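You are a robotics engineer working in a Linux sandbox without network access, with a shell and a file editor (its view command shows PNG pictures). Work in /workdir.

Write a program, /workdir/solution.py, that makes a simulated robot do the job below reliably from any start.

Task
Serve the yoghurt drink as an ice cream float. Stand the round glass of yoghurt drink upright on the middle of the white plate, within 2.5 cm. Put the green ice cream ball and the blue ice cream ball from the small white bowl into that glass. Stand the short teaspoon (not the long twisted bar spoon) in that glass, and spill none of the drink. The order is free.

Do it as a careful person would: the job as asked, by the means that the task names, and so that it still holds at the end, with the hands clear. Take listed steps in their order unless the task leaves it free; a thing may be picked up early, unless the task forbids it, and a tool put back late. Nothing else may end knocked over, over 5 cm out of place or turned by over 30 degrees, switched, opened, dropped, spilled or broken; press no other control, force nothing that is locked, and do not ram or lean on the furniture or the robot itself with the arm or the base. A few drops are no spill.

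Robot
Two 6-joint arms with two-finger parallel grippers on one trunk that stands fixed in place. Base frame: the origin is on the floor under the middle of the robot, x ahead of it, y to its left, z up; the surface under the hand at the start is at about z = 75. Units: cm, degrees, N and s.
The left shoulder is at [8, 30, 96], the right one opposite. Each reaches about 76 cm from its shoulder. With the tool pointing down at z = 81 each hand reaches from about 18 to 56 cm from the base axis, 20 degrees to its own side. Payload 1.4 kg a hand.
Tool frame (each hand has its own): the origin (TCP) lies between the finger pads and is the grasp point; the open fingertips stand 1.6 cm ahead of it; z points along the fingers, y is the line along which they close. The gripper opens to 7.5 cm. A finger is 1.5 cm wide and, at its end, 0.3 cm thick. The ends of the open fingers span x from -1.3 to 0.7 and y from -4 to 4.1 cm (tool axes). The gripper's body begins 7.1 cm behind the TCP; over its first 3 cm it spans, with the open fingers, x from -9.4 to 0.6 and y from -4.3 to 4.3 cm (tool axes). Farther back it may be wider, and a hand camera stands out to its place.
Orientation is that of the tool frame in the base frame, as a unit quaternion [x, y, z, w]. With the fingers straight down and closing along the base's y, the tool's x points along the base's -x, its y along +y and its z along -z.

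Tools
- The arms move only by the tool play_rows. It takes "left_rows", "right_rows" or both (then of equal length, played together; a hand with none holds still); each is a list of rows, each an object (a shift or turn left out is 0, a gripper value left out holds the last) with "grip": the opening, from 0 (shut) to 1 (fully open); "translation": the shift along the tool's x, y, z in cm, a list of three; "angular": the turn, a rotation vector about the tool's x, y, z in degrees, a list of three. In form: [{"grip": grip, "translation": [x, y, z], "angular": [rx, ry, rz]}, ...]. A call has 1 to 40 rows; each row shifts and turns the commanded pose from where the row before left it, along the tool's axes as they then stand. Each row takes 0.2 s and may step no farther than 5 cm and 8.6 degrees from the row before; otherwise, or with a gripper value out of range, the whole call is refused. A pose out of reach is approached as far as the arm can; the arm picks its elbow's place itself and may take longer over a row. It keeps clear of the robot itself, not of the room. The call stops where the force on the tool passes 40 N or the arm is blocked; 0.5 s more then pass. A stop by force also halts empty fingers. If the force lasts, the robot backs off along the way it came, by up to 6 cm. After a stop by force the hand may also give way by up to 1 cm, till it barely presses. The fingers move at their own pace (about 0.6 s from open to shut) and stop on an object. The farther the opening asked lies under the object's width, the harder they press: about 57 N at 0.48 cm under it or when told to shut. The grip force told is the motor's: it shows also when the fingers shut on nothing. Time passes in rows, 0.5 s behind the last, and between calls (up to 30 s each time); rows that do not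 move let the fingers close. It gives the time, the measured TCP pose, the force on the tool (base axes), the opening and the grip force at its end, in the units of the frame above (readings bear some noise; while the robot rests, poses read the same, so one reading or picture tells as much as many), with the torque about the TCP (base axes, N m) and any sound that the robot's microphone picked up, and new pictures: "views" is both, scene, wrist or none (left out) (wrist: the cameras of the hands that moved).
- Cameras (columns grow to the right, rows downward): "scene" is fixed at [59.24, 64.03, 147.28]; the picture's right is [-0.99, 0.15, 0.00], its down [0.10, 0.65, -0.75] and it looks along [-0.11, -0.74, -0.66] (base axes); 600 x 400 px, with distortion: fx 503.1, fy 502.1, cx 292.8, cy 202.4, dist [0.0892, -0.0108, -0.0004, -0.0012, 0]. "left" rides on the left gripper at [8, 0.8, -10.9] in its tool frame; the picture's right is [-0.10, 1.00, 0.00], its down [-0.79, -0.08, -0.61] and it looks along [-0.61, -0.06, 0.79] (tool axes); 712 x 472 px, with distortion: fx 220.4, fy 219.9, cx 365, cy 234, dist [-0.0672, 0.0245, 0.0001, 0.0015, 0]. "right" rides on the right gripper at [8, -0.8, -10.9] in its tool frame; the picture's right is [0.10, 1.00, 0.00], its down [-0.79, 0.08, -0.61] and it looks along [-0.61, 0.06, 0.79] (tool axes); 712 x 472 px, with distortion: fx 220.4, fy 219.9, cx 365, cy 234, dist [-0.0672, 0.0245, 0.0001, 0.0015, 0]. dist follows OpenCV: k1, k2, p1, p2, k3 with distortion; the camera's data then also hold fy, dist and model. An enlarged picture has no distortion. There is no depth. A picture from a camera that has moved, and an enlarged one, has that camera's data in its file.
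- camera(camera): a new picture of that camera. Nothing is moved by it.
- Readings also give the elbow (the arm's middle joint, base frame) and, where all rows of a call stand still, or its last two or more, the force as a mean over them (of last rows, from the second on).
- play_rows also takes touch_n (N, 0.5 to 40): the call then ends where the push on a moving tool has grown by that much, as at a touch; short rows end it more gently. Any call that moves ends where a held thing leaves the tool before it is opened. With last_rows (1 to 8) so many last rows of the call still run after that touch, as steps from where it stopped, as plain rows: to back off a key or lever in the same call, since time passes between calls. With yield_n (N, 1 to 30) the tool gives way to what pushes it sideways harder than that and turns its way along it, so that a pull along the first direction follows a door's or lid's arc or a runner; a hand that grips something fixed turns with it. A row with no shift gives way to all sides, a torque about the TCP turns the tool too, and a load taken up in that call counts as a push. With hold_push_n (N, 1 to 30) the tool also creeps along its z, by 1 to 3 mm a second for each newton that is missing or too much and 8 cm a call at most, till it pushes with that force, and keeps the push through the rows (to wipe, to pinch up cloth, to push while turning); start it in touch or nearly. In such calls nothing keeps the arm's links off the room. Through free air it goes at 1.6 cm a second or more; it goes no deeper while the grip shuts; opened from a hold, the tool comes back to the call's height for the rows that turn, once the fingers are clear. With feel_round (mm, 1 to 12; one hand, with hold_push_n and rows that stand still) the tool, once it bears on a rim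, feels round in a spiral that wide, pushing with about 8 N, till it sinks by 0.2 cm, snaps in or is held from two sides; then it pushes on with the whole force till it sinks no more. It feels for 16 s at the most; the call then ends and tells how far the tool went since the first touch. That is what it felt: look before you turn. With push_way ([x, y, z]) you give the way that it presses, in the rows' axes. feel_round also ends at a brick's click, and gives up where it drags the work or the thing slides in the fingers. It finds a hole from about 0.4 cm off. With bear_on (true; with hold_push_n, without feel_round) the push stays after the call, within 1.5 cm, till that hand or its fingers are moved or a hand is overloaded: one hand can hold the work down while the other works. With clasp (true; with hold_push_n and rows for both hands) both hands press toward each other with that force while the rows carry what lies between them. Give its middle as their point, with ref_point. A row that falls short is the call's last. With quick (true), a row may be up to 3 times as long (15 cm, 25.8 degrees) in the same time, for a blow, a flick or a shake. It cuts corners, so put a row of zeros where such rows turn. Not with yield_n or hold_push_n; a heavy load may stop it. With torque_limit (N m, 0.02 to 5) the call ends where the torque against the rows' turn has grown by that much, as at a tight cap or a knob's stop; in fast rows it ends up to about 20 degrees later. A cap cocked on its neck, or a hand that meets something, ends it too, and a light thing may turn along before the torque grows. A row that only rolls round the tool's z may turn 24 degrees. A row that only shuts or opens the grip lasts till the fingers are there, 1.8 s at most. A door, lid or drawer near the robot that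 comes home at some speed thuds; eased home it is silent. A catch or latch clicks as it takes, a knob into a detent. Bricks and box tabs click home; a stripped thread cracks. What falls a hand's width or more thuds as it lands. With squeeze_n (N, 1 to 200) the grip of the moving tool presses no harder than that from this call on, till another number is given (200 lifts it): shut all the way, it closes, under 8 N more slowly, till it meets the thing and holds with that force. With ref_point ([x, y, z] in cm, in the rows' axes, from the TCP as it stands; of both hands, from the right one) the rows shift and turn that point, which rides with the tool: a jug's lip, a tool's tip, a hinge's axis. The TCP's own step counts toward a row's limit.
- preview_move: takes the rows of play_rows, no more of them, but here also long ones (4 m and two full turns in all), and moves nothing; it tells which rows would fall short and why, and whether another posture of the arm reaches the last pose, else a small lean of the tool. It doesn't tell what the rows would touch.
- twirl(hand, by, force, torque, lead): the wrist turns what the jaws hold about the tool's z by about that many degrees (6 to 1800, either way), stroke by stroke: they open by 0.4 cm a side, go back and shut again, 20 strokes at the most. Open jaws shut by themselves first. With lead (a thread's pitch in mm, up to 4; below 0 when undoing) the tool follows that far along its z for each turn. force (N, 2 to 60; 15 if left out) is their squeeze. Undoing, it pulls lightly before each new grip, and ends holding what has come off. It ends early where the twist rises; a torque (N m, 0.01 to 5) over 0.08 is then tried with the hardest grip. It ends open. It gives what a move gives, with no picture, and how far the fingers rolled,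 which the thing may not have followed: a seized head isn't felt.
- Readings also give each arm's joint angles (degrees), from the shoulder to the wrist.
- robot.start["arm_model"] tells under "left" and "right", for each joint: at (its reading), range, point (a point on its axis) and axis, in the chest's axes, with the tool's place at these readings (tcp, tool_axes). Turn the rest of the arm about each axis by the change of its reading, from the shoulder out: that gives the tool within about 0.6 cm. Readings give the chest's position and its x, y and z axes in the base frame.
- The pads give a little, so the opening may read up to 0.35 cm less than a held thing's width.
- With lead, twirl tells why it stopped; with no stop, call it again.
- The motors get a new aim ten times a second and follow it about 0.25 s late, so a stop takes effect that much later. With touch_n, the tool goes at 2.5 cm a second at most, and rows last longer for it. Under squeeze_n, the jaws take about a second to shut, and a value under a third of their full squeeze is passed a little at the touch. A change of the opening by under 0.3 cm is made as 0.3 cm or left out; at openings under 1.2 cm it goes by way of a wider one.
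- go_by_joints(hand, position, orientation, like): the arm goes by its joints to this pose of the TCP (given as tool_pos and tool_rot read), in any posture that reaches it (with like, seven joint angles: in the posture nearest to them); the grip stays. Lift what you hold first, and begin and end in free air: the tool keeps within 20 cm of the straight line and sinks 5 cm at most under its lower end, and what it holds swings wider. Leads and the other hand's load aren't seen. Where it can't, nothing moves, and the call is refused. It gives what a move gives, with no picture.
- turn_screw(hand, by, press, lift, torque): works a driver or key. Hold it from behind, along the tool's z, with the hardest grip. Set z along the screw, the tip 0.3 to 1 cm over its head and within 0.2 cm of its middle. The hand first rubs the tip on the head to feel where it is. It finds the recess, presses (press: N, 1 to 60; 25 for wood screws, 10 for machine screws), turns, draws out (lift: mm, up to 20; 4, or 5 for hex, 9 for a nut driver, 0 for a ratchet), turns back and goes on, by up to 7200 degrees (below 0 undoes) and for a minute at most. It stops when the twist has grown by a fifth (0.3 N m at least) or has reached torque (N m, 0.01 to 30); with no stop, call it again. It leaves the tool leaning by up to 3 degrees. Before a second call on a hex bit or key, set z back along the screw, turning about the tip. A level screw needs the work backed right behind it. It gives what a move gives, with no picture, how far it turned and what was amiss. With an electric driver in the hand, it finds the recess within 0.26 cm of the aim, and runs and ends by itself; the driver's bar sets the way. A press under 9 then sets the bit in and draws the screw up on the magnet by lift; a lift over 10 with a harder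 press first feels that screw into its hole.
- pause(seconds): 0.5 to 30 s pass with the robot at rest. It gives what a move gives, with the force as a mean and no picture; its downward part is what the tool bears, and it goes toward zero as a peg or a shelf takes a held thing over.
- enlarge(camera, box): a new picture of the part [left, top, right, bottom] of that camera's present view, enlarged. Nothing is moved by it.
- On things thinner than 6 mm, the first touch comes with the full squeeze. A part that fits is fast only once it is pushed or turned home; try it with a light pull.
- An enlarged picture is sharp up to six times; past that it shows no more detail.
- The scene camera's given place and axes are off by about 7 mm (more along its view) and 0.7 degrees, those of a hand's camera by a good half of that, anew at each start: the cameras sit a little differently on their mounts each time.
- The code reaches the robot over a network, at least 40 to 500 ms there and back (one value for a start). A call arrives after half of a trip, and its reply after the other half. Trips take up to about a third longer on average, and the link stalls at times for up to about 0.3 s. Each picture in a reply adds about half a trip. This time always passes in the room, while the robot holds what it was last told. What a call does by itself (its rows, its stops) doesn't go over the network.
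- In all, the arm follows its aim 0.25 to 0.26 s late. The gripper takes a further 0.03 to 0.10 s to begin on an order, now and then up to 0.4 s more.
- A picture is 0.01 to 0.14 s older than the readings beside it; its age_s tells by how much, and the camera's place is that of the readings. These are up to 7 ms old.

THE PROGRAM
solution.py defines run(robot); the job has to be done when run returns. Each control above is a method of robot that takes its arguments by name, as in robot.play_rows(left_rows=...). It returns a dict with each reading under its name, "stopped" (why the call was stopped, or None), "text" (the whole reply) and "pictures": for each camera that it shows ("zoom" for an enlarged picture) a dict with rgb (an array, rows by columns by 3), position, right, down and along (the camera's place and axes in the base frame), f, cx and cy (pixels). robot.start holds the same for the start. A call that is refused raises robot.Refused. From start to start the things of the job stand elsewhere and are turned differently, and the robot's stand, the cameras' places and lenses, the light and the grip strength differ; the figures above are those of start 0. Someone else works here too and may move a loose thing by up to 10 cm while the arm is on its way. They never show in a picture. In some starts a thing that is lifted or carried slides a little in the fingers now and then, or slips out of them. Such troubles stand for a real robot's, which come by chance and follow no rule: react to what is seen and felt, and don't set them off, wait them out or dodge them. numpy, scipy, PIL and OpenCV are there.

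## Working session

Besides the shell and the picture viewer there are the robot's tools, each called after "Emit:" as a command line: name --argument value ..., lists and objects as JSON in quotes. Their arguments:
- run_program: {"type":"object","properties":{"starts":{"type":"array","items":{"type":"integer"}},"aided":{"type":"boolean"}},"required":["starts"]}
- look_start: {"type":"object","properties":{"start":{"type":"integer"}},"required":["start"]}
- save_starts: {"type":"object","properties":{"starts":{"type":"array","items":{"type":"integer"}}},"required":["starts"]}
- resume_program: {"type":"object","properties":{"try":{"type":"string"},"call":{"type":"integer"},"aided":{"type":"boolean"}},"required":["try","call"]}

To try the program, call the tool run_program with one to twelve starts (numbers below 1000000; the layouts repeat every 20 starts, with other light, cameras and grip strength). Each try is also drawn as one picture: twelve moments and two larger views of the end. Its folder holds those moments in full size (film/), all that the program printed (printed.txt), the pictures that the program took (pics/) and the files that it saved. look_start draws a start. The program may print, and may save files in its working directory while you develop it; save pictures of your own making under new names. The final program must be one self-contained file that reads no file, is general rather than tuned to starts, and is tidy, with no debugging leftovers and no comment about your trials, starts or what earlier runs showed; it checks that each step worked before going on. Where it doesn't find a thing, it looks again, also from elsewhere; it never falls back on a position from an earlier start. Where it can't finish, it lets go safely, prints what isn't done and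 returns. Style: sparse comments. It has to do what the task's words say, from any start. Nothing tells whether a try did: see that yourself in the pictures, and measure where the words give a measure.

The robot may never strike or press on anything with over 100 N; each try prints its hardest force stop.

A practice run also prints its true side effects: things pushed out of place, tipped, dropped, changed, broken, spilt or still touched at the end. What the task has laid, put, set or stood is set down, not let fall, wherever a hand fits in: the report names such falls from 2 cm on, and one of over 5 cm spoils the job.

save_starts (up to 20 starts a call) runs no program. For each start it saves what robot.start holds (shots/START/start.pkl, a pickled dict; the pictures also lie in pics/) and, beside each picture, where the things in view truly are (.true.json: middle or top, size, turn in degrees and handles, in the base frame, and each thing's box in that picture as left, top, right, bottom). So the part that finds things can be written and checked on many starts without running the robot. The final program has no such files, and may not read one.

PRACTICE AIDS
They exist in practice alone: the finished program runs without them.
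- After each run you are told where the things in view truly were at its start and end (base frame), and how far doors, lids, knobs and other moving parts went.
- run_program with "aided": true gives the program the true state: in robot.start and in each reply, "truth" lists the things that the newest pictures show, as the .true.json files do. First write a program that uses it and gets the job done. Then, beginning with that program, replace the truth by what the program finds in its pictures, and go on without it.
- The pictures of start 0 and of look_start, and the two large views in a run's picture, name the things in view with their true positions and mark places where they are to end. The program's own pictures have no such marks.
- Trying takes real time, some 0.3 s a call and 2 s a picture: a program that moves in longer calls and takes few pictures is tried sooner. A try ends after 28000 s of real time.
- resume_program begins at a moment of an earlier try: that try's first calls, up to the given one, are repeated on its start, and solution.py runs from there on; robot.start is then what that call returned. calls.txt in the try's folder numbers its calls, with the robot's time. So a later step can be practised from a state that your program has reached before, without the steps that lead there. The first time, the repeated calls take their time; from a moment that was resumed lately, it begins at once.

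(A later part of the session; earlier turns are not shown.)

```bash
cd /workdir && ls && wc -l src/*.py && cat build.sh && cat src/base.py src/find.py
```

```text
__pycache__
bak
build.sh
pics
runs
see_v2.py.bak
shots
solution.py
src
start0
tools
   243 src/arm.py
    45 src/arm0.py
    96 src/arm1.py
   111 src/base.py
    81 src/dev.py
    19 src/e1.py
    29 src/e10.py
    13 src/e11.py
    28 src/e2.py
    31 src/e3.py
    40 src/e4.py
    71 src/e5.py
    52 src/e6.py
    41 src/e7.py
    38 src/e8.py
    24 src/e9.py
   173 src/find.py
    59 src/fit.py
   757 src/job.py
    88 src/room.py
   176 src/see.py
  2215 total
#!/bin/bash
# build.sh [final]
cd /workdir/src
if [ "$1" = final ]; then cat base.py find.py fit.py see.py arm.py room.py job.py | grep -v '#D$' > ../solution.py
else cat base.py find.py fit.py see.py arm.py room.py dev.py job.py > ../solution.py; fi
python3 -m py_compile ../solution.py && wc -l ../solution.py
"""Serves the yoghurt drink as an ice cream float: the glass onto the plate, then both balls and the teaspoon into it.

Things are found in the pictures by their shape and colour, and measured anew by the hand's camera as it closes in.
Lengths are in cm, in the base frame.
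"""
import contextlib
import copy
import itertools
from typing import NamedTuple

import numpy as np
import cv2
from scipy.ndimage import distance_transform_edt, map_coordinates
from scipy.spatial.transform import Rotation as Rot

UP = np.array([0.0, 0.0, 1.0])


def unit(v):
    v = np.asarray(v, float)
    return v / np.linalg.norm(v, axis=-1, keepdims=True)


def rotvec(v):
    return Rot.from_rotvec(v).as_matrix()


def logrot(R):
    return Rot.from_matrix(R).as_rotvec()


def tool_frame(yaw, pitch, roll=0.0):
    """Fingers down, pitched outward by pitch toward the heading yaw, then rolled about them."""
    down = np.diag([-1.0, 1.0, -1.0])
    return Rot.from_euler('ZY', [yaw, -pitch], degrees=True).as_matrix() @ down @ rotvec([0, 0, np.radians(roll)])


class View:
    def __init__(self, pic):
        self.rgb = np.asarray(pic['rgb'])
        self.p = np.array(pic['position'], float)
        u, _, vt = np.linalg.svd(np.array([pic['right'], pic['down'], pic['along']], float).T)
        self.R = u @ vt
        self.K = np.array([[pic['f'], 0, pic['cx']], [0, pic.get('fy', pic['f']), pic['cy']], [0, 0, 1]], float)
        self.dist = np.array(pic.get('dist', np.zeros(5)), float)
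        self.open = np.ones(self.rgb.shape[:2], bool)

    def project(self, pts):
        c = (np.asarray(pts, float) - self.p) @ self.R
        z = np.maximum(c[..., 2], 1e-3)
        x, y = c[..., 0] / z, c[..., 1] / z
        k1, k2, p1, p2, k3 = self.dist
        r2 = x * x + y * y
        g = 1 + r2 * (k1 + r2 * (k2 + r2 * k3))
        xd = x * g + 2 * p1 * x * y + p2 * (r2 + 2 * x * x)
        yd = y * g + p1 * (r2 + 2 * y * y) + 2 * p2 * x * y
        return np.stack([self.K[0, 0] * xd + self.K[0, 2], self.K[1, 1] * yd + self.K[1, 2]], -1)

    def sees(self, pts, margin=0):
        c = (np.asarray(pts, float) - self.p) @ self.R
        px, (h, w) = self.project(pts), self.rgb.shape[:2]
        ahead = c[..., 2] > 0.35 * np.linalg.norm(c, axis=-1)
        inside = np.all((px >= margin) & (px <= np.array([w, h]) - 1 - margin), axis=-1)
        return ahead & inside & self.open[px[..., 1].clip(0, h - 1).astype(int), px[..., 0].clip(0, w - 1).astype(int)]

    def rays(self, px):
        px = np.asarray(px, float)
        n = cv2.undistortPointsIter(px.reshape(-1, 1, 2), self.K, self.dist, None, None, (cv2.TERM_CRITERIA_COUNT, 20, 0))
        d = np.c_[n.reshape(-1, 2), np.ones(len(n))] @ self.R.T
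        return unit(d).reshape(px.shape[:-1] + (3,))

    def on_plane(self, px, z):
        d = self.rays(px)
        return self.p + d * ((z - self.p[2]) / d[..., 2])[..., None]


class Kinematics:
    def __init__(self, model, chest_pos, chest_axes):
        C, c = np.array(chest_axes, float).T, np.array(chest_pos, float)
        self.live = [i for i, a in enumerate(model['axis']) if np.linalg.norm(a) > 0.5]
        self.at = np.array(model['at'])[self.live]
        self.range = np.array(model['range'])[self.live]
        self.point = np.array(model['point'])[self.live] @ C.T + c
        self.axis = unit(np.array(model['axis'])[self.live] @ C.T)
        self.tcp = C @ np.array(model['tcp']) + c
        u, _, vt = np.linalg.svd(C @ np.array(model['tool_axes']).T)
        self.R0 = u @ vt

    def forward(self, q):
        R, t = np.eye(3), np.zeros(3)
        points, axes = [], []
        turns = rotvec(self.axis * np.radians(q - self.at)[:, None])
        for p, a, Q in zip(self.point, self.axis, turns):
            points.append(R @ p + t)
            axes.append(R @ a)
            t = t + R @ (p - Q @ p)
            R = R @ Q
        return R @ self.tcp + t, R @ self.R0, np.array(points), np.array(axes)

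    def inverse(self, p, R, q0, margin=2.0):
        lo, hi = self.range[:, 0] + margin, self.range[:, 1] - margin
        q = np.clip(q0, lo, hi)
        for _ in range(40):
            pp, RR, pts, ax = self.forward(q)
            e = np.r_[p - pp, 20 * logrot(R @ RR.T)]
            if np.linalg.norm(e) < 0.02:
                break
            J = np.r_[np.cross(ax, pp - pts).T, 20 * ax.T]
            dq = np.degrees(np.linalg.solve(J.T @ J + 1.0 * np.eye(len(q)), J.T @ e))
            q = np.clip(q + dq * min(1, 25 / np.abs(dq).max()), lo, hi)
        return q, float(np.linalg.norm(e))

TABLE = 75.0
PLATFORM = np.array([[-30, -43, 0], [16, 43, 84]])
PLATE_R, PLATE_H, PLATE_FLOOR = 8.42, 1.9, 0.6
BOWL_R, BOWL_H, BOWL_FLOOR = 5.8, 4.6, 0.5
BALLS, BALL_R, BALL_IN_HAND = ('green', 'blue'), 1.2, np.array([-0.1, 0, 0.9])
GLASS_Z = np.array([0, 0.3, 0.8, 1.5, 2.2, 3, 4, 5, 6, 7, 8, 8.8])
GLASS_R = np.array([2.66, 3.22, 3.6, 3.88, 3.99, 4.03, 4.0, 3.88, 3.68, 3.45, 3.22, 3.08])
RIM_R, RIM_H, DRINK_R, DRINK_H = 3.1, 9.05, 3.8, 3.2
SPOON_L = 14.0


def channels(rgb):
    """Log brightness, yellowness and greenness."""
    r, g, b = np.log(rgb.astype(np.float32) + 12).transpose(2, 0, 1)
    return np.dstack([(r + g + b) / 3, (r + g) / 2 - b, g - (r + b) / 2])


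def tinge(colour, d):
    """How far a difference in those channels looks like a ball's colour: 0 to 1."""
    cold, warm = d[..., 2] - d[..., 1] / 2, d[..., 1] + 2 * d[..., 2] / 3
    return (np.minimum(cold / 0.06, warm / 0.2) if colour == 'green' else np.minimum(cold / 0.15, -d[..., 1] / 0.15)).clip(0, 1)


def blur(img, sigma):
    return cv2.GaussianBlur(img, (0, 0), sigma)


def correlate(img, kernel):
    return cv2.filter2D(img.astype(np.float32), -1, kernel.astype(np.float32), borderType=cv2.BORDER_CONSTANT)


class Plan:
    """A picture resampled onto level planes; rows run along x, columns along y."""

    def __init__(self, view, xs=(12, 90), ys=(-55, 60), cell=0.2):
        self.view, self.cell = view, cell
        self.x, self.y = np.arange(*xs, cell), np.arange(*ys, cell)
        self.source = channels(view.rgb)
        centre = np.array([self.x.mean(), self.y.mean(), TABLE])
        per_cell = view.K[0, 0] * cell / np.linalg.norm(centre - view.p)
        if per_cell > 1.5:
            self.source = blur(self.source, 0.4 * per_cell)

    @classmethod
    def around(cls, view, centre, reach, cell):
        return cls(view, (centre[0] - reach, centre[0] + reach), (centre[1] - reach, centre[1] + reach), cell)

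    def distance(self, centre):
        return np.hypot(self.x[:, None] - centre[0], self.y - centre[1])

    def points(self, z):
        return np.stack(np.broadcast_arrays(self.x[:, None], self.y[None], z), -1)

    def covered(self, z):
        """How far each place lies behind the edge of the robot's platform, as the camera sees it."""
        pts, eye = self.points(z), self.view.p
        overhead = pts + (eye - pts) * np.clip((PLATFORM[1, 2] - z) / (eye[2] - z), 0, 1)
        return np.minimum(PLATFORM[1, 0] - np.minimum(pts[..., 0] + 1, overhead[..., 0]), PLATFORM[1, 1] - np.abs(overhead[..., 1]))

    def layer(self, z):
        pts = self.points(z)
        px = self.view.project(pts).astype(np.float32)
        img = cv2.remap(self.source, px[..., 0], px[..., 1], cv2.INTER_LINEAR, borderMode=cv2.BORDER_REPLICATE)
        return img, self.view.sees(pts, 2) & (self.covered(z) < 0)

    def offsets(self, reach):
        a = np.arange(-np.ceil(reach / self.cell), np.ceil(reach / self.cell) + 1) * self.cell
        return np.meshgrid(a, a, indexing='ij')

    def ring(self, z, radius, floor=0.012):
        """How well the edges round each place follow a level circle: 1 at most."""
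        img, seen = self.layer(z)
        g = blur(img[..., 0], 0.8)
        gx, gy = cv2.Sobel(g, -1, 0, 1) / 8, cv2.Sobel(g, -1, 1, 0) / 8
        norm = seen / (blur(gx * gx + gy * gy, 1.0) + floor ** 2)
        dx, dy = self.offsets(radius + 1)
        k = np.exp(-0.5 * ((np.hypot(dx, dy) - radius) / (0.8 * self.cell)) ** 2)
        k, a = k / k.sum(), 2 * np.arctan2(dy, dx)
        return correlate((gx * gx - gy * gy) * norm, k * np.cos(a)) + correlate(2 * gx * gy * norm, k * np.sin(a))

    def disc(self, img, outer, inner=-1.0):
        r = np.hypot(*self.offsets(outer))
        k = (r <= outer) & (r > inner)
        return correlate(img, k / k.sum())

    def peaks(self, score, count=3, apart=4.0):
        score, out = score.copy(), []
        for _ in range(count):
            i, j = np.unravel_index(score.argmax(), score.shape)
            out.append((float(score[i, j]), np.array([self.x[i], self.y[j]])))
            score[self.distance(out[-1][1]) < apart] = -np.inf
        return out

    def table_colour(self):
        img, seen = self.layer(TABLE)
        return np.median(img[seen] if seen.any() else self.source.reshape(-1, 3), axis=0)

    def plate(self):
        return self.ring(TABLE + PLATE_H, PLATE_R)

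    def bowl(self):
        img, _ = self.layer(TABLE + BOWL_H)
        return self.ring(TABLE + BOWL_H, BOWL_R - 0.1) * np.minimum(self.disc(self.plain(img), BOWL_R - 0.8) / 0.3, 1)

    def glass(self, foot=TABLE):
        ref = self.table_colour()
        img, seen = self.layer(foot + DRINK_H)
        d = img - ref
        drink = np.clip(np.maximum(d[..., 1] / 0.2, (img[..., 0] - 5.35) / 0.1), 0, 1) * (d[..., 0] > -0.3) * (d[..., 1] < 0.6) * seen
        fill = self.disc(drink, DRINK_R - 0.5)
        return fill * (self.ring(foot + RIM_H, RIM_R) + self.ring(foot + DRINK_H, DRINK_R)).clip(0)

    def plain(self, img):
        """How much each place looks like bare counter or white china."""
        d = img - self.table_colour()
        gx, gy = np.gradient(blur(img[..., 0], 0.2 / self.cell), self.cell)
        odd = (d[..., 0] / 0.7) ** 4 + (d[..., 1] / 0.16) ** 2 + (d[..., 2] / 0.08) ** 2 + (gx * gx + gy * gy) / 0.35 ** 2
        return np.exp(-odd)

    def tint(self, colour, z):
        img, seen = self.layer(z)
        return tinge(colour, img - self.table_colour()) * seen

    def ball(self, colour, z):
        img, tint = self.layer(z)[0], self.tint(colour, z)
        spot = self.disc(tint, BALL_R - 0.2) - 1.5 * self.disc(tint, BALL_R + 1.6, BALL_R + 0.7)
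        return spot * np.minimum(self.disc(self.plain(img), BALL_R + 3, BALL_R + 0.7) / 0.5, 1)

    def spoons(self, z=TABLE, headings=range(0, 360, 6), where=True):
        """The likeliest teaspoons, each as score, middle and way from handle to bowl. A part may lie under the platform."""
        (img, seen), depth = self.layer(z + 0.7), self.covered(z + 0.7)
        level = (img[..., 0] * 40).astype(np.uint8)
        ground = cv2.medianBlur(level, 2 * int(3.5 / self.cell) + 1) / 40
        tint = np.linalg.norm(img[..., 1:] - self.table_colour()[1:], axis=-1)
        mark = np.tanh((np.hypot(img[..., 0] - ground, tint) / 0.2) ** 2) * self.view.sees(self.points(z + 0.7), 2) * (depth < 1.2)
        for score, centre in self.peaks(self.plate(), 1):
            if score > 0.6:
                mark *= np.where(np.abs(self.distance(centre) - PLATE_R) < 1.0, 0.5, 1)
        under, clear = depth > -0.5, seen & (depth < -2)
        metal, plain = np.where(under, 0.55, mark), self.plain(img) * clear
        dx, dy = self.offsets(SPOON_L / 2 + 3)
        best, heading = np.full(seen.shape, -1.0), np.zeros(seen.shape)

        def mean(img, part):
            return correlate(img, part / part.sum())
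        for h in np.radians(headings):
            u, v = dx * np.cos(h) + dy * np.sin(h), dy * np.cos(h) - dx * np.sin(h)
            oval, off, handle = np.hypot((u - 4.8) / 2.15, v / 1.45), np.abs(v), (u > -6.6) & (u < 1.8)
            neck, grip = mean(metal, handle & (u > -2) & (off < 0.22)), mean(metal, handle & (u < -2) & (off < 0.3))
            flank = np.maximum(*(mean(mark, handle & (side * v > 0.8) & (side * v < 1.6)) for side in (1, -1)))
            beyond = np.maximum(*(mean(mark, (side * u > 7.7) & (side * u < 10) & (off < 0.4)) for side in (1, -1)))
            cup = mean(metal, oval < 0.9) - mean(mark, (oval > 1.3) & (oval < 1.8))
            around = (np.abs(u) < 9.5) & (off < 3.5) & (oval > 1.5) & ((off > 1.3) | (u < -8))
            score = cup.clip(0) ** 0.4 * ((neck - flank).clip(0) * (grip - flank).clip(0) * (grip - 0.7 * beyond).clip(0)) ** 0.2
            score *= np.minimum((mean(plain, around) + 0.05) / (0.75 * mean(clear, around) + 0.07), 1)
            score *= (4 - 5 * mean(under, (np.abs(u) < 7) & (off < 0.3))).clip(0, 1)
            heading[score > best], best = h, np.maximum(best, score)
        for score, xy in self.peaks(best * where, 3, 6.0):
            h = heading.flat[self.distance(xy).argmin()]
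            way = np.array([np.cos(h), np.sin(h), 0])
            if not self.long_stem(mark, xy + 4.8 * way[:2], h):
                yield score, np.r_[xy, z], way

    def long_stem(self, mark, scoop, heading):
        """Whether the stem runs on past where a teaspoon's would end."""
        angle = heading + np.radians(np.linspace(-12, 12, 33))[:, None, None]
        back, aside = np.arange(3, 17, 0.25)[:, None], np.array([-0.9, 0, 0.9])
        x, y = scoop[0] - back * np.cos(angle) - aside * np.sin(angle), scoop[1] - back * np.sin(angle) + aside * np.cos(angle)
        across = map_coordinates(mark, [(x - self.x[0]) / self.cell, (y - self.y[0]) / self.cell], order=1)
        ridge = across[..., 1] - across[..., ::2].max(-1)
        ridge = ridge[ridge.sum(1).argmax()]
        return ridge[back[:, 0] > 13].mean() > max(0.4 * ridge[back[:, 0] < 11].mean(), 0.1)
```

```bash
cd /workdir && cat src/see.py src/room.py
```

```text
ANY, DARK, YELLOW = (0.0, 0.0, 0.0), (1.0, 0.0, 0.0), (0.0, -1.5, 0.0)
FINGER_EDGE = np.array([[.65, 1.85, -4], [.65, .68, -1.1], [.65, .22, 1.5], [.65, .13, 1.6], [.65, 0, 1.6], [-.6, 0, 1.6], [-1.7, 0, .4]])
FINGER_HULL = np.array([[.65, 0, 1.6], [.65, .25, 1.6], [-.6, 0, 1.6], [.65, 2.7, -6.1], [-7, 0, -6.1], [-7, 2.7, -6.1], [.65, 0, -7.1]])
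BODY_HULL = np.array([[x, y, z] for x in (0.7, -9.4) for y in (-4.6, 4.6) for z in (-6.6, -10)] + [[-3, y, -15] for y in (-4, 4)])


def circle(z, r, count, sign=ANY):
    a = 2 * np.pi * (np.arange(count) + 0.5) / count
    out = np.c_[np.cos(a), np.sin(a), 0 * a]
    return np.hstack([out * r + z * UP, np.cross(UP, out), out, np.tile(sign, (count, 1)), np.ones((count, 1))])


def contour(eye, z, inset, sign):
    """Where the line of sight grazes the glass."""
    r = np.interp(z, GLASS_Z, GLASS_R) - inset
    slope = (np.interp(z + 0.2, GLASS_Z, GLASS_R) - np.interp(z - 0.2, GLASS_Z, GLASS_R)) / 0.4
    c = (r + slope * (eye[2] - z)) / np.hypot(*eye[:2])
    rows = []
    for side in (1, -1):
        a = np.arctan2(eye[1], eye[0]) + side * np.arccos(c.clip(-1, 1))
        pts, normal = np.c_[r * np.cos(a), r * np.sin(a), z], np.c_[np.cos(a), np.sin(a), -slope]
        rows.append(np.c_[pts, unit(np.cross(normal, pts - eye)), unit(normal), np.tile(sign, (len(z), 1)), np.abs(c) < 0.98])
    return np.vstack(rows)


# An outline's rows hold: place, tangent, outward direction, the step expected there, and whether it shows.
def glass_outline(eye):
    level = circle(DRINK_H, DRINK_R, 72)
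    level[level[:, 6:8] @ eye[:2] < DRINK_R, 9:12] = YELLOW
    return np.vstack([level, circle(RIM_H, RIM_R - 0.15, 32), circle(RIM_H, RIM_R + 0.15, 40),
                      contour(eye, 0.55 + 2.5 * np.linspace(0, 1, 24) ** 1.5, 0.08, YELLOW),
                      contour(eye, np.linspace(3.6, 8.6, 16), 0.03, ANY)])


def plate_outline(eye):
    return np.vstack([circle(PLATE_H, PLATE_R, 200), circle(PLATE_H - 0.6, PLATE_R - 0.9, 60)])


def bowl_outline(eye):
    return np.vstack([circle(BOWL_H, BOWL_R, 100), circle(BOWL_H, BOWL_R - 0.3, 100), circle(BOWL_FLOOR, 3.3, 40)])


def ball_outline(colour):
    def outline(eye):
        rows = circle(0, BALL_R - 0.07, 60, (0, -1, -1.5) if colour == 'green' else (0, 1.5, 0))
        facing = Rot.align_vectors([unit(eye)], [UP])[0].as_matrix()
        rows[:, :9] = (rows[:, :9].reshape(-1, 3, 3) @ facing.T).reshape(-1, 9)
        return rows
    return outline


def scoop_outline(axis, side):
    """The rim of the teaspoon's bowl, round its middle."""
    rows = circle(0, 1, 70)
    u, v = rows[:, :2].T
    pts = np.outer(2.15 * u, axis) + np.outer(1.4 * v * (1 - 0.12 * u), side)
    rows[:, :9] = np.c_[pts, unit(np.roll(pts, -1, 0) - np.roll(pts, 1, 0)), unit(pts)]
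    return lambda eye: rows


class Look(View):
    """A hand camera's picture, with the tool's pose and the part of it that the hand leaves open."""

    def __init__(self, pic, mount, width):
        super().__init__(pic)
        self.tool = self.R @ mount['R'].T
        self.tcp, self.width = self.p - self.tool @ mount['p'], width
        self.remount(mount['error'])
        self.blurs = {}
        cover = np.zeros(self.rgb.shape[:2], np.uint8)
        for hull in ((FINGER_HULL + [0, width / 2, 0]), (FINGER_HULL + [0, width / 2, 0]) * [1, -1, 1], BODY_HULL):
            cv2.fillConvexPoly(cover, cv2.convexHull(self.project(self.tcp + hull @ self.tool.T).astype(np.int32)), 1)
        self.open = cv2.dilate(cover, np.ones((7, 7), np.uint8)) == 0

    def smoothed(self, sigma):
        if sigma not in self.blurs:
            self.blurs[sigma] = blur(linear(self.rgb), sigma)
        return self.blurs[sigma]

    def hiding(self, pts):
        look = copy.copy(self)
        cover = cv2.fillConvexPoly(np.zeros(self.open.shape, np.uint8), cv2.convexHull(self.project(pts).clip(-2000, 2000).astype(np.int32)), 1)
        look.open = self.open & (cover == 0)
        return look

    def remount(self, error):
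        self.p, self.R = self.p + self.tool @ error[:3], self.R @ rotvec([0, 0, error[3]])
        return self

    def tilted(self, tilt):
        look, turn = copy.copy(self), rotvec([*tilt, 0])
        look.p, look.R, look.tool = self.tcp + turn @ (self.p - self.tcp), turn @ self.R, turn @ self.tool
        return look

    def mount_error(self):
        """How the camera sits off its mount, from where the fingers show."""
        steps = [np.linspace(a, b, max(2, int(np.linalg.norm(b - a) / 0.12)), endpoint=False) for a, b in zip(FINGER_EDGE, FINGER_EDGE[1:])]
        edge = np.vstack(steps) + [0, self.width / 2, 0]
        mid, along = (edge[1:] + edge[:-1]) / 2, unit(edge[1:] - edge[:-1])
        pts, tangent = (np.vstack([a, a * [1, -1, 1]]) @ self.tool.T for a in (mid, along))
        side = np.repeat([1, -1], len(mid))[:, None]

        def outline(x):
            look = copy.copy(self).remount(x)
            px = look.project(self.tcp + pts)
            t = unit(look.project(self.tcp + pts + 0.02 * tangent) - px)
            return px, np.c_[-t[:, 1], t[:, 0]] * side, np.tile(DARK, (len(px), 1)), np.ones(len(px), bool)
        return fit_outline(self, outline, np.zeros(4), np.zeros(4), np.array([.4, .4, .5, .01]), (14, 10, 6, 4, 3), floor=0.028)

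    def seeds(self, shape, mean, spread, count):
        """The likeliest of many random poses, by the edges near their outlines."""
        x = mean + spread * np.random.default_rng(0).normal(size=(count, 5))
        rows = shape(self.tilted(mean[3:]).p - mean[:3])
        rows = rows[rows[:, 12] > 0][::3]
        turn = rotvec(np.c_[x[:, 3:], np.zeros(count)])
        pts = self.tcp + (x[:, None, :3] + rows[:, :3] - self.tcp) @ turn
        px, seen = self.project(pts), self.sees(pts, 3)
        t = unit(self.project(pts + 0.02 * rows[:, 3:6]) - px + 1e-9)
        normal = np.stack([t[..., 1], -t[..., 0]], -1)
        normal *= np.sign(((self.project(pts + 0.02 * rows[:, 6:9]) - px) * normal).sum(-1))[..., None]
        gy, gx = np.gradient(self.smoothed(1.0)[..., 0])
        norm = 1 / (blur(gx * gx + gy * gy, 3.0) + 0.006 ** 2)
        lines = blur(np.dstack([(gx * gx - gy * gy) * norm, 2 * gx * gy * norm]), 2.5)
        down, across = (sample(g, px) for g in np.gradient(self.smoothed(3.0), axis=(0, 1)))
        nx, ny = normal[..., 0], normal[..., 1]
        c, s = np.moveaxis(sample(lines, px), -1, 0)
        step = ((across * nx[..., None] + down * ny[..., None]) * rows[:, 9:12]).sum(-1)
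        hit = np.where(rows[:, 9:12].any(axis=1), np.tanh(step / 0.018), c * (nx * nx - ny * ny) + s * 2 * nx * ny)
        score = (hit * seen).sum(1) / (seen.sum(1) + 0.25 * len(rows)) - 0.004 * (((x - mean) / spread) ** 2).sum(1)
        return x[np.argsort(-score)[:5]]

    def measure(self, shape, foot, reach, tilt=(0, 0), height=0.8, lean=4.0):
        """Fits a round thing near foot, and the hand's unread tilt with it. Gives foot, tilt and the fit's score."""
        mean = np.r_[foot, tilt]
        spread = np.array([reach, reach, height, np.radians(lean), np.radians(lean)])

        def outline(x):
            look = self.tilted(x[3:])
            rows = shape(look.p - x[:3])
            pts = rows[:, :3] + x[:3]
            return *trace(look, pts, rows[:, 3:6], rows[:, 6:9]), rows[:, 9:12], look.sees(pts, 4) & (rows[:, 12] > 0)
        fits = [fit_outline(self, outline, x, mean, spread, (12, 8, 5, 3, 2.5)) for x in self.seeds(shape, mean, spread, int(3000 + 700 * reach ** 2))]
        x, score = max(((x, score - 0.01 * max((((x - mean) / spread) ** 2).sum() - 6, 0)) for x, score in fits), key=lambda fit: fit[1])
        self.debug = outline(x), fits  #D
        return x[:3], x[3:], score

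    def afloat(self, colour, foot):
        """How clearly a ball shows on the drink."""
        plan = Plan.around(self, foot, 14, 0.1)
        return float(plan.disc(plan.tint(colour, foot[2] + DRINK_H + 0.4), 0.7)[plan.distance(foot) < 2.9].max())

    def in_hand(self, colour):
        """Whether a ball shows between the fingertips; a highlight may bleach most of it."""
        disc = np.vstack([circle(0, radius, count)[:, :3] for radius, count in ((0.35, 6), (0.65, 12), (0.9, 18))])
        img, px = channels(self.rgb), self.project(self.tcp + self.tool @ BALL_IN_HAND + disc @ self.R.T)
        return np.percentile(tinge(colour, sample(blur(img, 1.5), px[None]) - np.median(img[self.open], axis=0)), 75) > 0.35

    def handle(self, foot):
        """How clearly an unbroken rod, other than the glass's rim, runs from the drink up past the rim."""
        a, b, r, s = np.random.default_rng(0).uniform(size=(4, 12000))
        low, high = (np.c_[radius * np.cos(2 * np.pi * angle), radius * np.sin(2 * np.pi * angle), 0 * angle + z]
                     for angle, radius, z in ((a, 2.3 * np.sqrt(r), DRINK_H), (b, 2.2 + s, RIM_H)))
        pts = foot + low[:, None] + (high - low)[:, None] * np.linspace(0.3, 1.55, 39)[:, None]
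        scale = self.K[0, 0] / np.linalg.norm(foot + 7 * UP - self.p)
        px, img, ridge = self.project(pts), self.smoothed(max(0.7, 0.05 * scale)), 0
        run = px[:, -1] - px[:, 0]
        normal = scale * unit(run)[:, None, ::-1] * [1, -1]
        for aside, width in itertools.product((-0.06, 0, 0.06), (0.16, 0.36)):
            left, middle, right = (sample(img, px + (aside + k * width) * normal) for k in (-1, 0, 1))
            ridge = np.maximum(ridge, np.sqrt(((middle - left) * (middle - right)).sum(-1).clip(0)) / np.maximum(middle[..., 0], 0.5))
        radius = np.linalg.norm((self.on_plane(px, foot[2] + RIM_H) - foot)[..., :2], axis=-1)
        on_rim, sticks_out = np.abs(radius - RIM_R) < 0.4, (radius[:, -1] > RIM_R + 1.2) & (np.linalg.norm(run, axis=1) > 4.5 * scale)
        faintest = np.sort(np.where(on_rim, 1, ridge * self.sees(pts, 6)), axis=1)[:, 3]
        return float((faintest * (on_rim.mean(1) < 0.4) * sticks_out).max())


CLUTTER_H = 11.0
PROFILES = {
    'plate': np.array([[0, PLATE_FLOOR], [4.3, PLATE_FLOOR], [PLATE_R - 0.2, PLATE_H], [PLATE_R, PLATE_H]]),
    'bowl': np.array([[0, BOWL_FLOOR], [3.2, BOWL_FLOOR], [3.7, 1.3], [4.5, 2.3], [5.1, 3.5], [BOWL_R - 0.35, BOWL_H], [BOWL_R, BOWL_H]]),
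    'glass': np.array([[0, DRINK_H], [2.9, DRINK_H], [2.95, 9.2], [3.3, 9.2], [4.1, 4.0]]),
    'ball': np.array([[0, BALL_R], [0.6, 1.05], [1.05, 0.6], [BALL_R, 0]])}


def box_points(x, y, z):
    return np.stack(np.meshgrid(x, y, z), -1).reshape(-1, 3)


def hand_points(width):
    """Points on the fingers, the gripper's body, the camera and the wrist, in the tool frame."""
    depth = np.array([0, 0.4, 0.8, 1.3, 1.8, 2.3, 2.9, 3.5, 4.2, 5, 6, 7.7])
    thick = np.interp(depth, [0, 2.7, 7.7], [0.25, 0.7, 2.6])
    fingers = [np.c_[0.65 - part * (1.25 + 0.85 * depth), side * (width / 2 + thick), 1.6 - depth] for part in (0, 0.5, 1) for side in (1, -1)]
    return np.vstack(fingers + [box_points(np.linspace(-9.4, 0.6, 5), np.linspace(-4.4, 4.4, 5), [-7.1, -10]),
                                box_points([-8, -1], [-3.5, 3.5], [-14, -19, -24, -28]),
                                box_points([7, 8.7, 10.4], [-2.2, 0, 2.2], [-10.2, -13.4]), box_points([1, 4], [-1.5, 1.5], [-13, -16])])


def glass_points():
    return np.vstack([circle(z, r, 16)[:, :3] for z, r in ((0, 2.9), (0.8, 3.7), (3, 4.15), (6, 3.8), (9.3, 3.4))])


def spoon_points(centre, way):
    side = np.cross(UP, way)
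    return np.vstack([centre + np.linspace(-7, 7, 12)[:, None] * way, centre + 4.8 * way + 1.45 * side, centre + 4.8 * way - 1.45 * side])


def distance_table(profile):
    r, z = np.meshgrid(np.arange(0, 25, 0.05), np.arange(-5, 25, 0.05), indexing='ij')
    inside = z < np.interp(r, *profile.T, right=-9)
    return 0.05 * (distance_transform_edt(~inside) - distance_transform_edt(inside))


class Room:
    """Where things were last seen, and how far points are from them."""

    def __init__(self):
        self.at = {}
        self.tables = {kind: distance_table(profile) for kind, profile in PROFILES.items()}
        self.clutter = None

    def ground(self, p):
        tops = [self.at[n][2] + np.interp(np.linalg.norm(flat(p - self.at[n])), *PROFILES[n].T, right=-9) for n in ('plate', 'bowl') if n in self.at]
        return max(tops + [TABLE])

    def gap(self, pts, name):
        d, table = pts - self.at[name], self.tables[name if name in PROFILES else 'ball']
        i, j = np.hypot(d[..., 0], d[..., 1]) / 0.05, (d[..., 2] + 5) / 0.05
        return table[i.clip(0, table.shape[0] - 1).astype(int), j.clip(0, table.shape[1] - 1).astype(int)].min(-1)

    def clearance(self, pts, skip=()):
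        """The least distance of each set of points from the robot's platform and the things."""
        gaps = [np.linalg.norm(pts - pts.clip(*PLATFORM), axis=-1).min(-1) - 0.5]
        gaps += [self.gap(pts, name) for name in self.at if name not in skip]
        if self.clutter is not None and 'clutter' not in skip:
            corner, cell, distance = self.clutter
            i, j = np.moveaxis(((pts[..., :2] - corner) / cell).clip(0, np.array(distance.shape) - 1).astype(int), -1, 0)
            gaps.append(np.maximum(distance[i, j], pts[..., 2] - TABLE - CLUTTER_H).min(-1))
        return np.min(gaps, axis=0)

    def map_clutter(self, looks, centre, way):
        """Takes whatever shows round the spoon, and is neither bare counter nor known, for a tall thing."""
        shown = free = False
        for look in looks:
            plan = Plan.around(look, centre, 26, 0.25)
            img, seen = plan.layer(TABLE)
            bare = plan.plain(img) > 0.62
            for name, radius, height in (('plate', PLATE_R, PLATE_H), ('bowl', BOWL_R, BOWL_H), ('glass', 4, 9.2)):
                for z in np.linspace(0, height, 4) if name in self.at else ():
                    scale = (look.p[2] - TABLE) / max(look.p[2] - TABLE - z, 3)
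                    bare |= plan.distance(look.p + scale * (self.at[name] - look.p)) < radius * scale + 2.5
            for spot in spoon_points(centre, way):
                bare |= plan.distance(spot) < 2.0
            busy = cv2.morphologyEx((seen & ~bare).astype(np.uint8), cv2.MORPH_CLOSE, np.ones((5, 5), np.uint8)) > 0
            shown, free = shown | seen, free | (seen & ~busy)
        busy = (shown & ~free & (plan.x[:, None] > PLATFORM[1, 0] + 3)).astype(np.uint8)
        busy = cv2.morphologyEx(busy, cv2.MORPH_OPEN, cv2.getStructuringElement(cv2.MORPH_ELLIPSE, (17, 17)), borderValue=0)
        self.clutter = (np.array([plan.x[0], plan.y[0]]), plan.cell, distance_transform_edt(busy == 0) * plan.cell) if busy.any() else None

    def shift_clutter(self, by):
        if self.clutter is not None:
            self.clutter[0][:] += by[:2]
```

```bash
cd /workdir && cat src/arm.py src/dev.py
```

```text
FOLDED = np.array([0, 5, 88, 80, 90, 0.0])
OPEN, BALL_OPENING, BALL_CAGE, PAD_STIFFNESS = 7.5, 3.6, 2.9, 330
WIDTHS = {'glass': (5.5, 7.35), 'green': (1.2, 2.9), 'blue': (1.2, 2.9), 'spoon': (0.09, 2.9)}
TITLES = {'glass': 'the glass', 'green': 'the green ball', 'blue': 'the blue ball', 'spoon': 'the teaspoon', 'plate': 'the plate', 'bowl': 'the bowl'}


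class Trouble(Exception):
    """An attempt did not work out; the step may be tried again."""


class Halted(Trouble):
    """The robot ended a move early."""


class Missing(Trouble):
    """A thing shows nowhere."""


def heading(v):
    return np.degrees(np.arctan2(v[1], v[0]))


def flat(v):
    return np.array([v[0], v[1], 0.0])


def eased(count):
    s = np.arange(1, count + 1) / count
    return 0.5 * s + 0.25 * (1 - np.cos(np.pi * s))


class Arm:
    """aim is the commanded pose; p and R are the pose as read, which trails it. lens is the camera in the tool frame."""

    def __init__(self, robot, side):
        start = robot.start
        self.robot, self.side = robot, side
        self.kin = Kinematics(start['arm_model'][side], start['chest position'], start['chest axes'])
        self.base, self.parked, self.held, self.took = self.kin.point[0], False, None, None
        self.read(start)
        self.aim, self.aim_R = self.p, self.R
        self.lens = View(start['pictures'][side])
        self.lens.p, self.lens.R = self.R.T @ (self.lens.p - self.p), self.R.T @ self.lens.R
        self.mount = {'p': self.lens.p, 'R': self.lens.R, 'error': np.zeros(4), 'score': 0.0}
        self.calibrate(start['pictures'][side])

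    def read(self, reply):
        self.p = np.array(reply[self.side + '_tool_pos'], float)
        self.R = Rot.from_quat(reply[self.side + '_tool_rot']).as_matrix()
        self.q = np.array(reply[self.side + '_joint angles'], float)[self.kin.live]
        self.width, self.force = reply[self.side + '_gripper_width'], reply[self.side + '_finger_force']

    def calibrate(self, pic):
        error, score = Look(pic, dict(self.mount, error=np.zeros(4)), self.width).mount_error()
        if score > max(self.mount['score'], 0.4):
            self.mount.update(error=error, score=score)

    def look(self):
        pic = self.robot.camera(camera=self.side)['pictures'][self.side]
        if self.width > OPEN - 0.1 and self.mount['score'] < 0.85:
            self.calibrate(pic)
        return Look(pic, self.mount, self.width)

    def close_up(self, look, pts):
        """The part of the last look that shows pts, enlarged."""
        px, size = look.project(pts), np.array(look.rgb.shape[1::-1])
        half = np.minimum((np.ptp(px, axis=0) / size).max().clip(0.17) * size / 2, size / 2 - 1)
        middle = ((px.min(0) + px.max(0)) / 2).clip(half, size - 1 - half)
        reply = self.robot.enlarge(camera=self.side, box=np.r_[middle - half, middle + half].astype(int).tolist())
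        return Look(reply['pictures']['zoom'], self.mount, self.width).tilted(logrot(look.tool @ self.R.T)[:2])

    def send(self, poses, grip=None, **options):
        rows, p, R = [], self.aim, self.aim_R
        for p1, R1 in poses:
            rows.append({'translation': (R.T @ (p1 - p)).tolist(), 'angular': np.degrees(logrot(R.T @ R1)).tolist()})
            p, R = p1, R1
        if grip is not None:
            rows[0]['grip'] = min(grip / OPEN, 1.0)
        try:
            reply = self.robot.play_rows(**{self.side + '_rows': rows}, **options)
        except self.robot.Refused as refusal:
            raise Trouble(f'the {self.side} arm was refused a move: {refusal}')
        self.read(reply)
        log_move(self, reply, p, R, len(rows))  #D
        self.aim, self.aim_R, self.parked = p, R, False
        if reply['stopped']:
            self.settle(reply['stopped'])
        if 'out of reach' in reply['text'] and self.held != 'glass':
            if np.linalg.norm(p - self.p) > 2.5 or np.linalg.norm(logrot(R.T @ self.R)) > 0.15:
                self.settle('it fell short')
            self.aim, self.aim_R = self.p, self.R

    def settle(self, why):
        """After a stop the robot aims at the pose that it has."""
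        self.read(self.robot.pause(seconds=1.0))
        self.aim, self.aim_R = self.p, self.R
        raise Halted(f'the {self.side} arm halted: {why}')

    def play(self, poses, grip=None, **options):
        for i in range(0, len(poses), 40):
            self.send(poses[i:i + 40], grip, **options)
            if self.held and not self.holds(self.held):
                self.held = None
                raise Trouble(f'the {self.side} hand lost its load')
            lag = self.p - self.aim
            if self.held != 'glass' and max(lag[2], np.hypot(*lag[:2])) > 2.4:
                self.relax()
                raise Trouble(f'the {self.side} hand met something')

    def line(self, by, R, step, turn):
        w = np.zeros(3) if R is None else logrot(self.aim_R.T @ R)
        count = max(1, int(np.ceil(max(np.linalg.norm(by) / step, np.degrees(np.linalg.norm(w)) / turn))))
        return [(self.aim + np.asarray(by) * s, self.aim_R @ rotvec(w * s)) for s in eased(count)]

    def shift(self, by, R=None, step=1.5, turn=4.0):
        self.play(self.line(by, R, step, turn))

    def relax(self):
        """Takes the command back to where the hand is, so that it no longer presses."""
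        self.send(self.line(self.p - self.aim, self.R, 1.0, 3.0))

    def grip(self, width, wait=0, **options):
        self.play([(self.aim, self.aim_R)] * (1 + wait), grip=width, **options)

    def holds(self, name):
        """A ball is held so lightly that the fingers may not feel it; then the camera tells."""
        return WIDTHS[name][0] < self.width < WIDTHS[name][1] and (self.force > 0.35 or name in BALLS and self.look().in_hand(name))

    def seize(self, name, squeeze):
        """A halt while the fingers close tells nothing; their readings afterwards do."""
        before, self.held = self.width, None
        with contextlib.suppress(Halted):
            self.grip(0, wait=5, squeeze_n=squeeze)
        if not self.holds(name):
            self.grip(before, wait=2)
            raise Trouble(f'{TITLES[name]} was missed')
        self.held, self.took = name, (self.p, self.R)

    def ease(self):
        """Grips anew, by position, till the fingers press moderately: a squeeze limit alone is loose on thin things."""
        name, width, self.held = self.held, self.width + self.force / PAD_STIFFNESS, None
        with contextlib.suppress(Halted):
            for _ in range(3):
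                if self.force > 22:
                    self.grip(width + 0.45, wait=1, squeeze_n=200)
                    self.grip(max(width - 0.14, 0), wait=4)
        self.seize(name, max(self.force, 8))

    def pinch(self, name):
        """Closes on a ball in short steps, since the fingers dent it at the end of a longer one."""
        for gap, widest in ((0.15, 2.28), (0.1, 2.28), (0.1, 2.4)):
            with contextlib.suppress(Halted):
                self.grip(2 * BALL_R + gap, squeeze_n=200)
                self.grip(2 * BALL_R - 0.07, wait=2, squeeze_n=1)
            if self.force > 0.55 and WIDTHS[name][0] < self.width < widest:
                self.held, self.took = name, (self.p, self.R)
                return
            self.grip(BALL_CAGE, squeeze_n=200)
        raise Trouble(f'{TITLES[name]} was missed')

    def release(self, by):
        self.held = None
        self.grip(self.width + by, wait=3)

    def rise(self, height=13.0):
        """Goes straight up or, where the joints do not allow that, up by the shoulder."""
        by = (TABLE + height - self.p[2]) * UP
        if by[2] < 1:
            return
        q = self.joints()
        if self.kin.inverse(self.aim + by, self.aim_R, q, margin=1.0)[1] < 0.5:
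            return self.shift(by, step=1.0)
        raised = [q - np.array([0, angle, 0, 0, 0, 0]) for angle in range(2, 40, 2)]
        self.play(self.path(q, min(raised, key=lambda r: abs(self.kin.forward(r)[0][2] - TABLE - height)), 0, 1.2))

    def reach(self, p, step=1.5, within=0.15):
        """Goes straight till the reading is at p, without winding the command far past it."""
        self.shift(p - self.p, step=step)
        for _ in range(3):
            if np.linalg.norm(p - self.p) < within or np.linalg.norm(self.aim + p - 2 * self.p) > 1.7:
                break
            self.shift(p - self.p, step=step)

    def lower(self, xy, lowest, step=0.4, gently=False):
        """Goes down over xy till the hand bears on something (True) or is at lowest."""
        light, firm = (-0.3, 0.9) if self.held == 'glass' or gently else (0.6, 1.4)
        stalls, moving = 0, False
        for _ in range(int((self.p[2] - lowest) / step) + 14):
            if self.p[2] < lowest:
                break
            before = self.p[2]
            self.shift(np.r_[np.clip(0.6 * (xy[:2] - self.p[:2]), -0.4, 0.4) * (stalls == 0), -step], step=0.3)
            followed, lag = before - self.p[2] > 0.4 * step, self.p[2] - self.aim[2]
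            moving, stalls = moving or followed, 0 if followed else stalls + 1
            if lag > firm or (lag > light and stalls >= (4 if not moving else 1 if gently else 2)):
                return True
        return False

    def solve(self, p, R):
        """Joint angles for a pose, or None."""
        turn = heading(p - 20 * R[:, 2] - self.base) * self.kin.axis[0, 2]
        seeds = [np.array([turn, 30, 90, 20, 90, roll]) for roll in (-80, 0, 80)]
        seed = max(seeds, key=lambda q: np.trace(self.kin.forward(q)[1].T @ R))
        q, miss = self.kin.inverse(p, R, seed, margin=4.0)
        return q if miss < 0.1 else None

    def joints(self):
        return self.kin.inverse(self.aim, self.aim_R, self.q, margin=0.0)[0]

    def path(self, q0, q1, arch, step):
        def poses(shares):
            return [self.kin.forward(q0 + (q1 - q0) * s - np.array([0, arch, 0, 0, 0, 0]) * np.sin(np.pi * s) ** 0.7)[:2] for s in shares]
        fine = poses(np.linspace(0, 1, 25).clip(0, 0.9999))
        size = max(max(np.linalg.norm(a[0] - b[0]) / step, np.degrees(np.linalg.norm(logrot(a[1].T @ b[1]))) / 5.2) for a, b in zip(fine, fine[1:]))
        return poses(eased(int(24 * size) + 1).clip(0, 1 - 1e-9))

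    def swing(self, q, body, step=3.0, **options):
        """Goes by the joints, arching the way till body (tool-frame points) stays above the things on the counter."""
        if self.parked:
            self.fold(q[0])
        for arch in (0, 5, 10, 15, 20):
            poses = self.path(self.joints(), q, arch, step)
            heights = [(p + body @ R.T)[:, 2].min() for p, R in poses]
            if min(heights) >= min(TABLE + 12, heights[0] - 0.3, heights[-1] - 0.3):
                break
        self.play(poses, **options)

    def fold(self, turn=None):
        q = self.joints()
        folded = np.r_[q[0], FOLDED[1:]]
        if np.abs(q - folded).max() > 12:
            self.parked = False
            self.swing(folded, hand_points(self.width))
        if turn is not None and abs(turn - q[0]) > 2:
            self.play(self.path(self.joints(), np.r_[turn, FOLDED[1:]], 0, 3.0))
        self.parked = False

    def park(self):
        if not self.parked:
            self.fold(-50)
            self.parked = True


import time, pickle
np.set_printoptions(precision=2, suppress=True, linewidth=200)
TRUTH, SPY, FITS = {}, [], []
NAMES = {'plate': 'side plate', 'bowl': 'small bowl', 'glass': 'round glass', 'spoon': 'teaspoon', 'green': 'green ice cream ball', 'blue': 'blue ice cream ball'}
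MOVES = open('moves.txt', 'w')


class Spy:
    def __init__(self, robot):
        self.robot, self.start, self.Refused, self.n, self.t, self.spent = robot, robot.start, robot.Refused, 0, 0, {}
        self.t0 = time.time()
        self.note(robot.start)
        SPY.append(self)

    def note(self, r):
        for t in r.get('truth', []):
            TRUTH[t['name']] = t
        self.t = r.get('time', self.t)
        return r

    def __getattr__(self, name):
        def call(**kw):
            t0 = time.time()
            r = self.note(getattr(self.robot, name)(**kw))
            self.n += 1
            a = self.spent.setdefault(name, [0, 0]); a[0] += 1; a[1] += time.time() - t0
            return r
        return call

    def done(self):
        log('spent', {k: (v[0], round(v[1])) for k, v in self.spent.items()}, round(time.time() - self.t0))


def log(*a):
    line = f'[{SPY[0].n} {SPY[0].t:.0f}s] ' + ' '.join(str(x) for x in a)
    MOVES.write(line + '\n'); MOVES.flush()
    if a[0] in ('spent',):
        print(line)


def rel(name, p):
    t = TRUTH.get(NAMES[name])
    if not t:
        return ''
    c = np.array(t['centre'], float)
    if name not in ('green', 'blue'):
        c[2] = t['foot_top_z'][0]
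    return 'd=' + str(np.array(p) - c[:len(p)])


def log_truth(name):
    t = TRUTH.get(NAMES[name])
    if t:
        log('   TRUE', name, t['centre'], 'yaw', t['yaw'], 'tilt', t['tilt'], t['foot_top_z'])


def log_move(arm, r, p, R, n):
    extra = [l[:160] for l in r['text'].split('\n') if not l.startswith(('time', 'left_', 'right_', 'chest')) and 'allow a turn' not in l]
    MOVES.write(f"    . {SPY[0].n} {arm.side[0]} n={n} p={arm.p} lag={arm.p - p} {np.degrees(logrot(arm.R @ R.T)).round(1)} F={r[arm.side + '_wrist_force']} w={arm.width} {r[arm.side + '_finger_force']} {r['stopped'] or ''} {extra or ''}\n")


def keep(look, **kw):
    FITS.append(dict(n=SPY[0].n, tcp=look.tcp, tool=look.tool, p=look.p, R=look.R, width=look.width, open=np.packbits(look.open), shape=look.open.shape, truth={k: TRUTH.get(v) for k, v in NAMES.items()}, **kw))
    pickle.dump(FITS, open('fits.pkl', 'wb'))


def log_fit(look, name, foot, tilt, score, value=None):
    log('fit', name, foot, 'tilt', np.degrees(tilt).round(1), 'score', round(score, 2), '' if value is None else round(value, 2), rel(name, foot), 'tcp', look.tcp)
    keep(look, name=name, foot=foot, tilt=tilt, score=score, px=look.debug[0][0][look.debug[0][3]])


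def log_spoon(look, c, h, score):
    t = TRUTH.get('teaspoon')
    log('fit spoon', c, round(h), 'score', round(score, 2), rel('spoon', c), round((h - t['yaw'] + 180) % 360 - 180) if t else '', 'tcp', look.tcp)
    keep(look, name='spoon', foot=c, tilt=(0, 0), heading=h, score=score, px=look.project(spoon_points(c + 0.7 * UP, rotvec(np.radians(h) * UP)[:, 0])))


def log_clutter(room):
    pickle.dump(room.clutter, open(f'clutter{SPY[0].n}.pkl', 'wb'))
```

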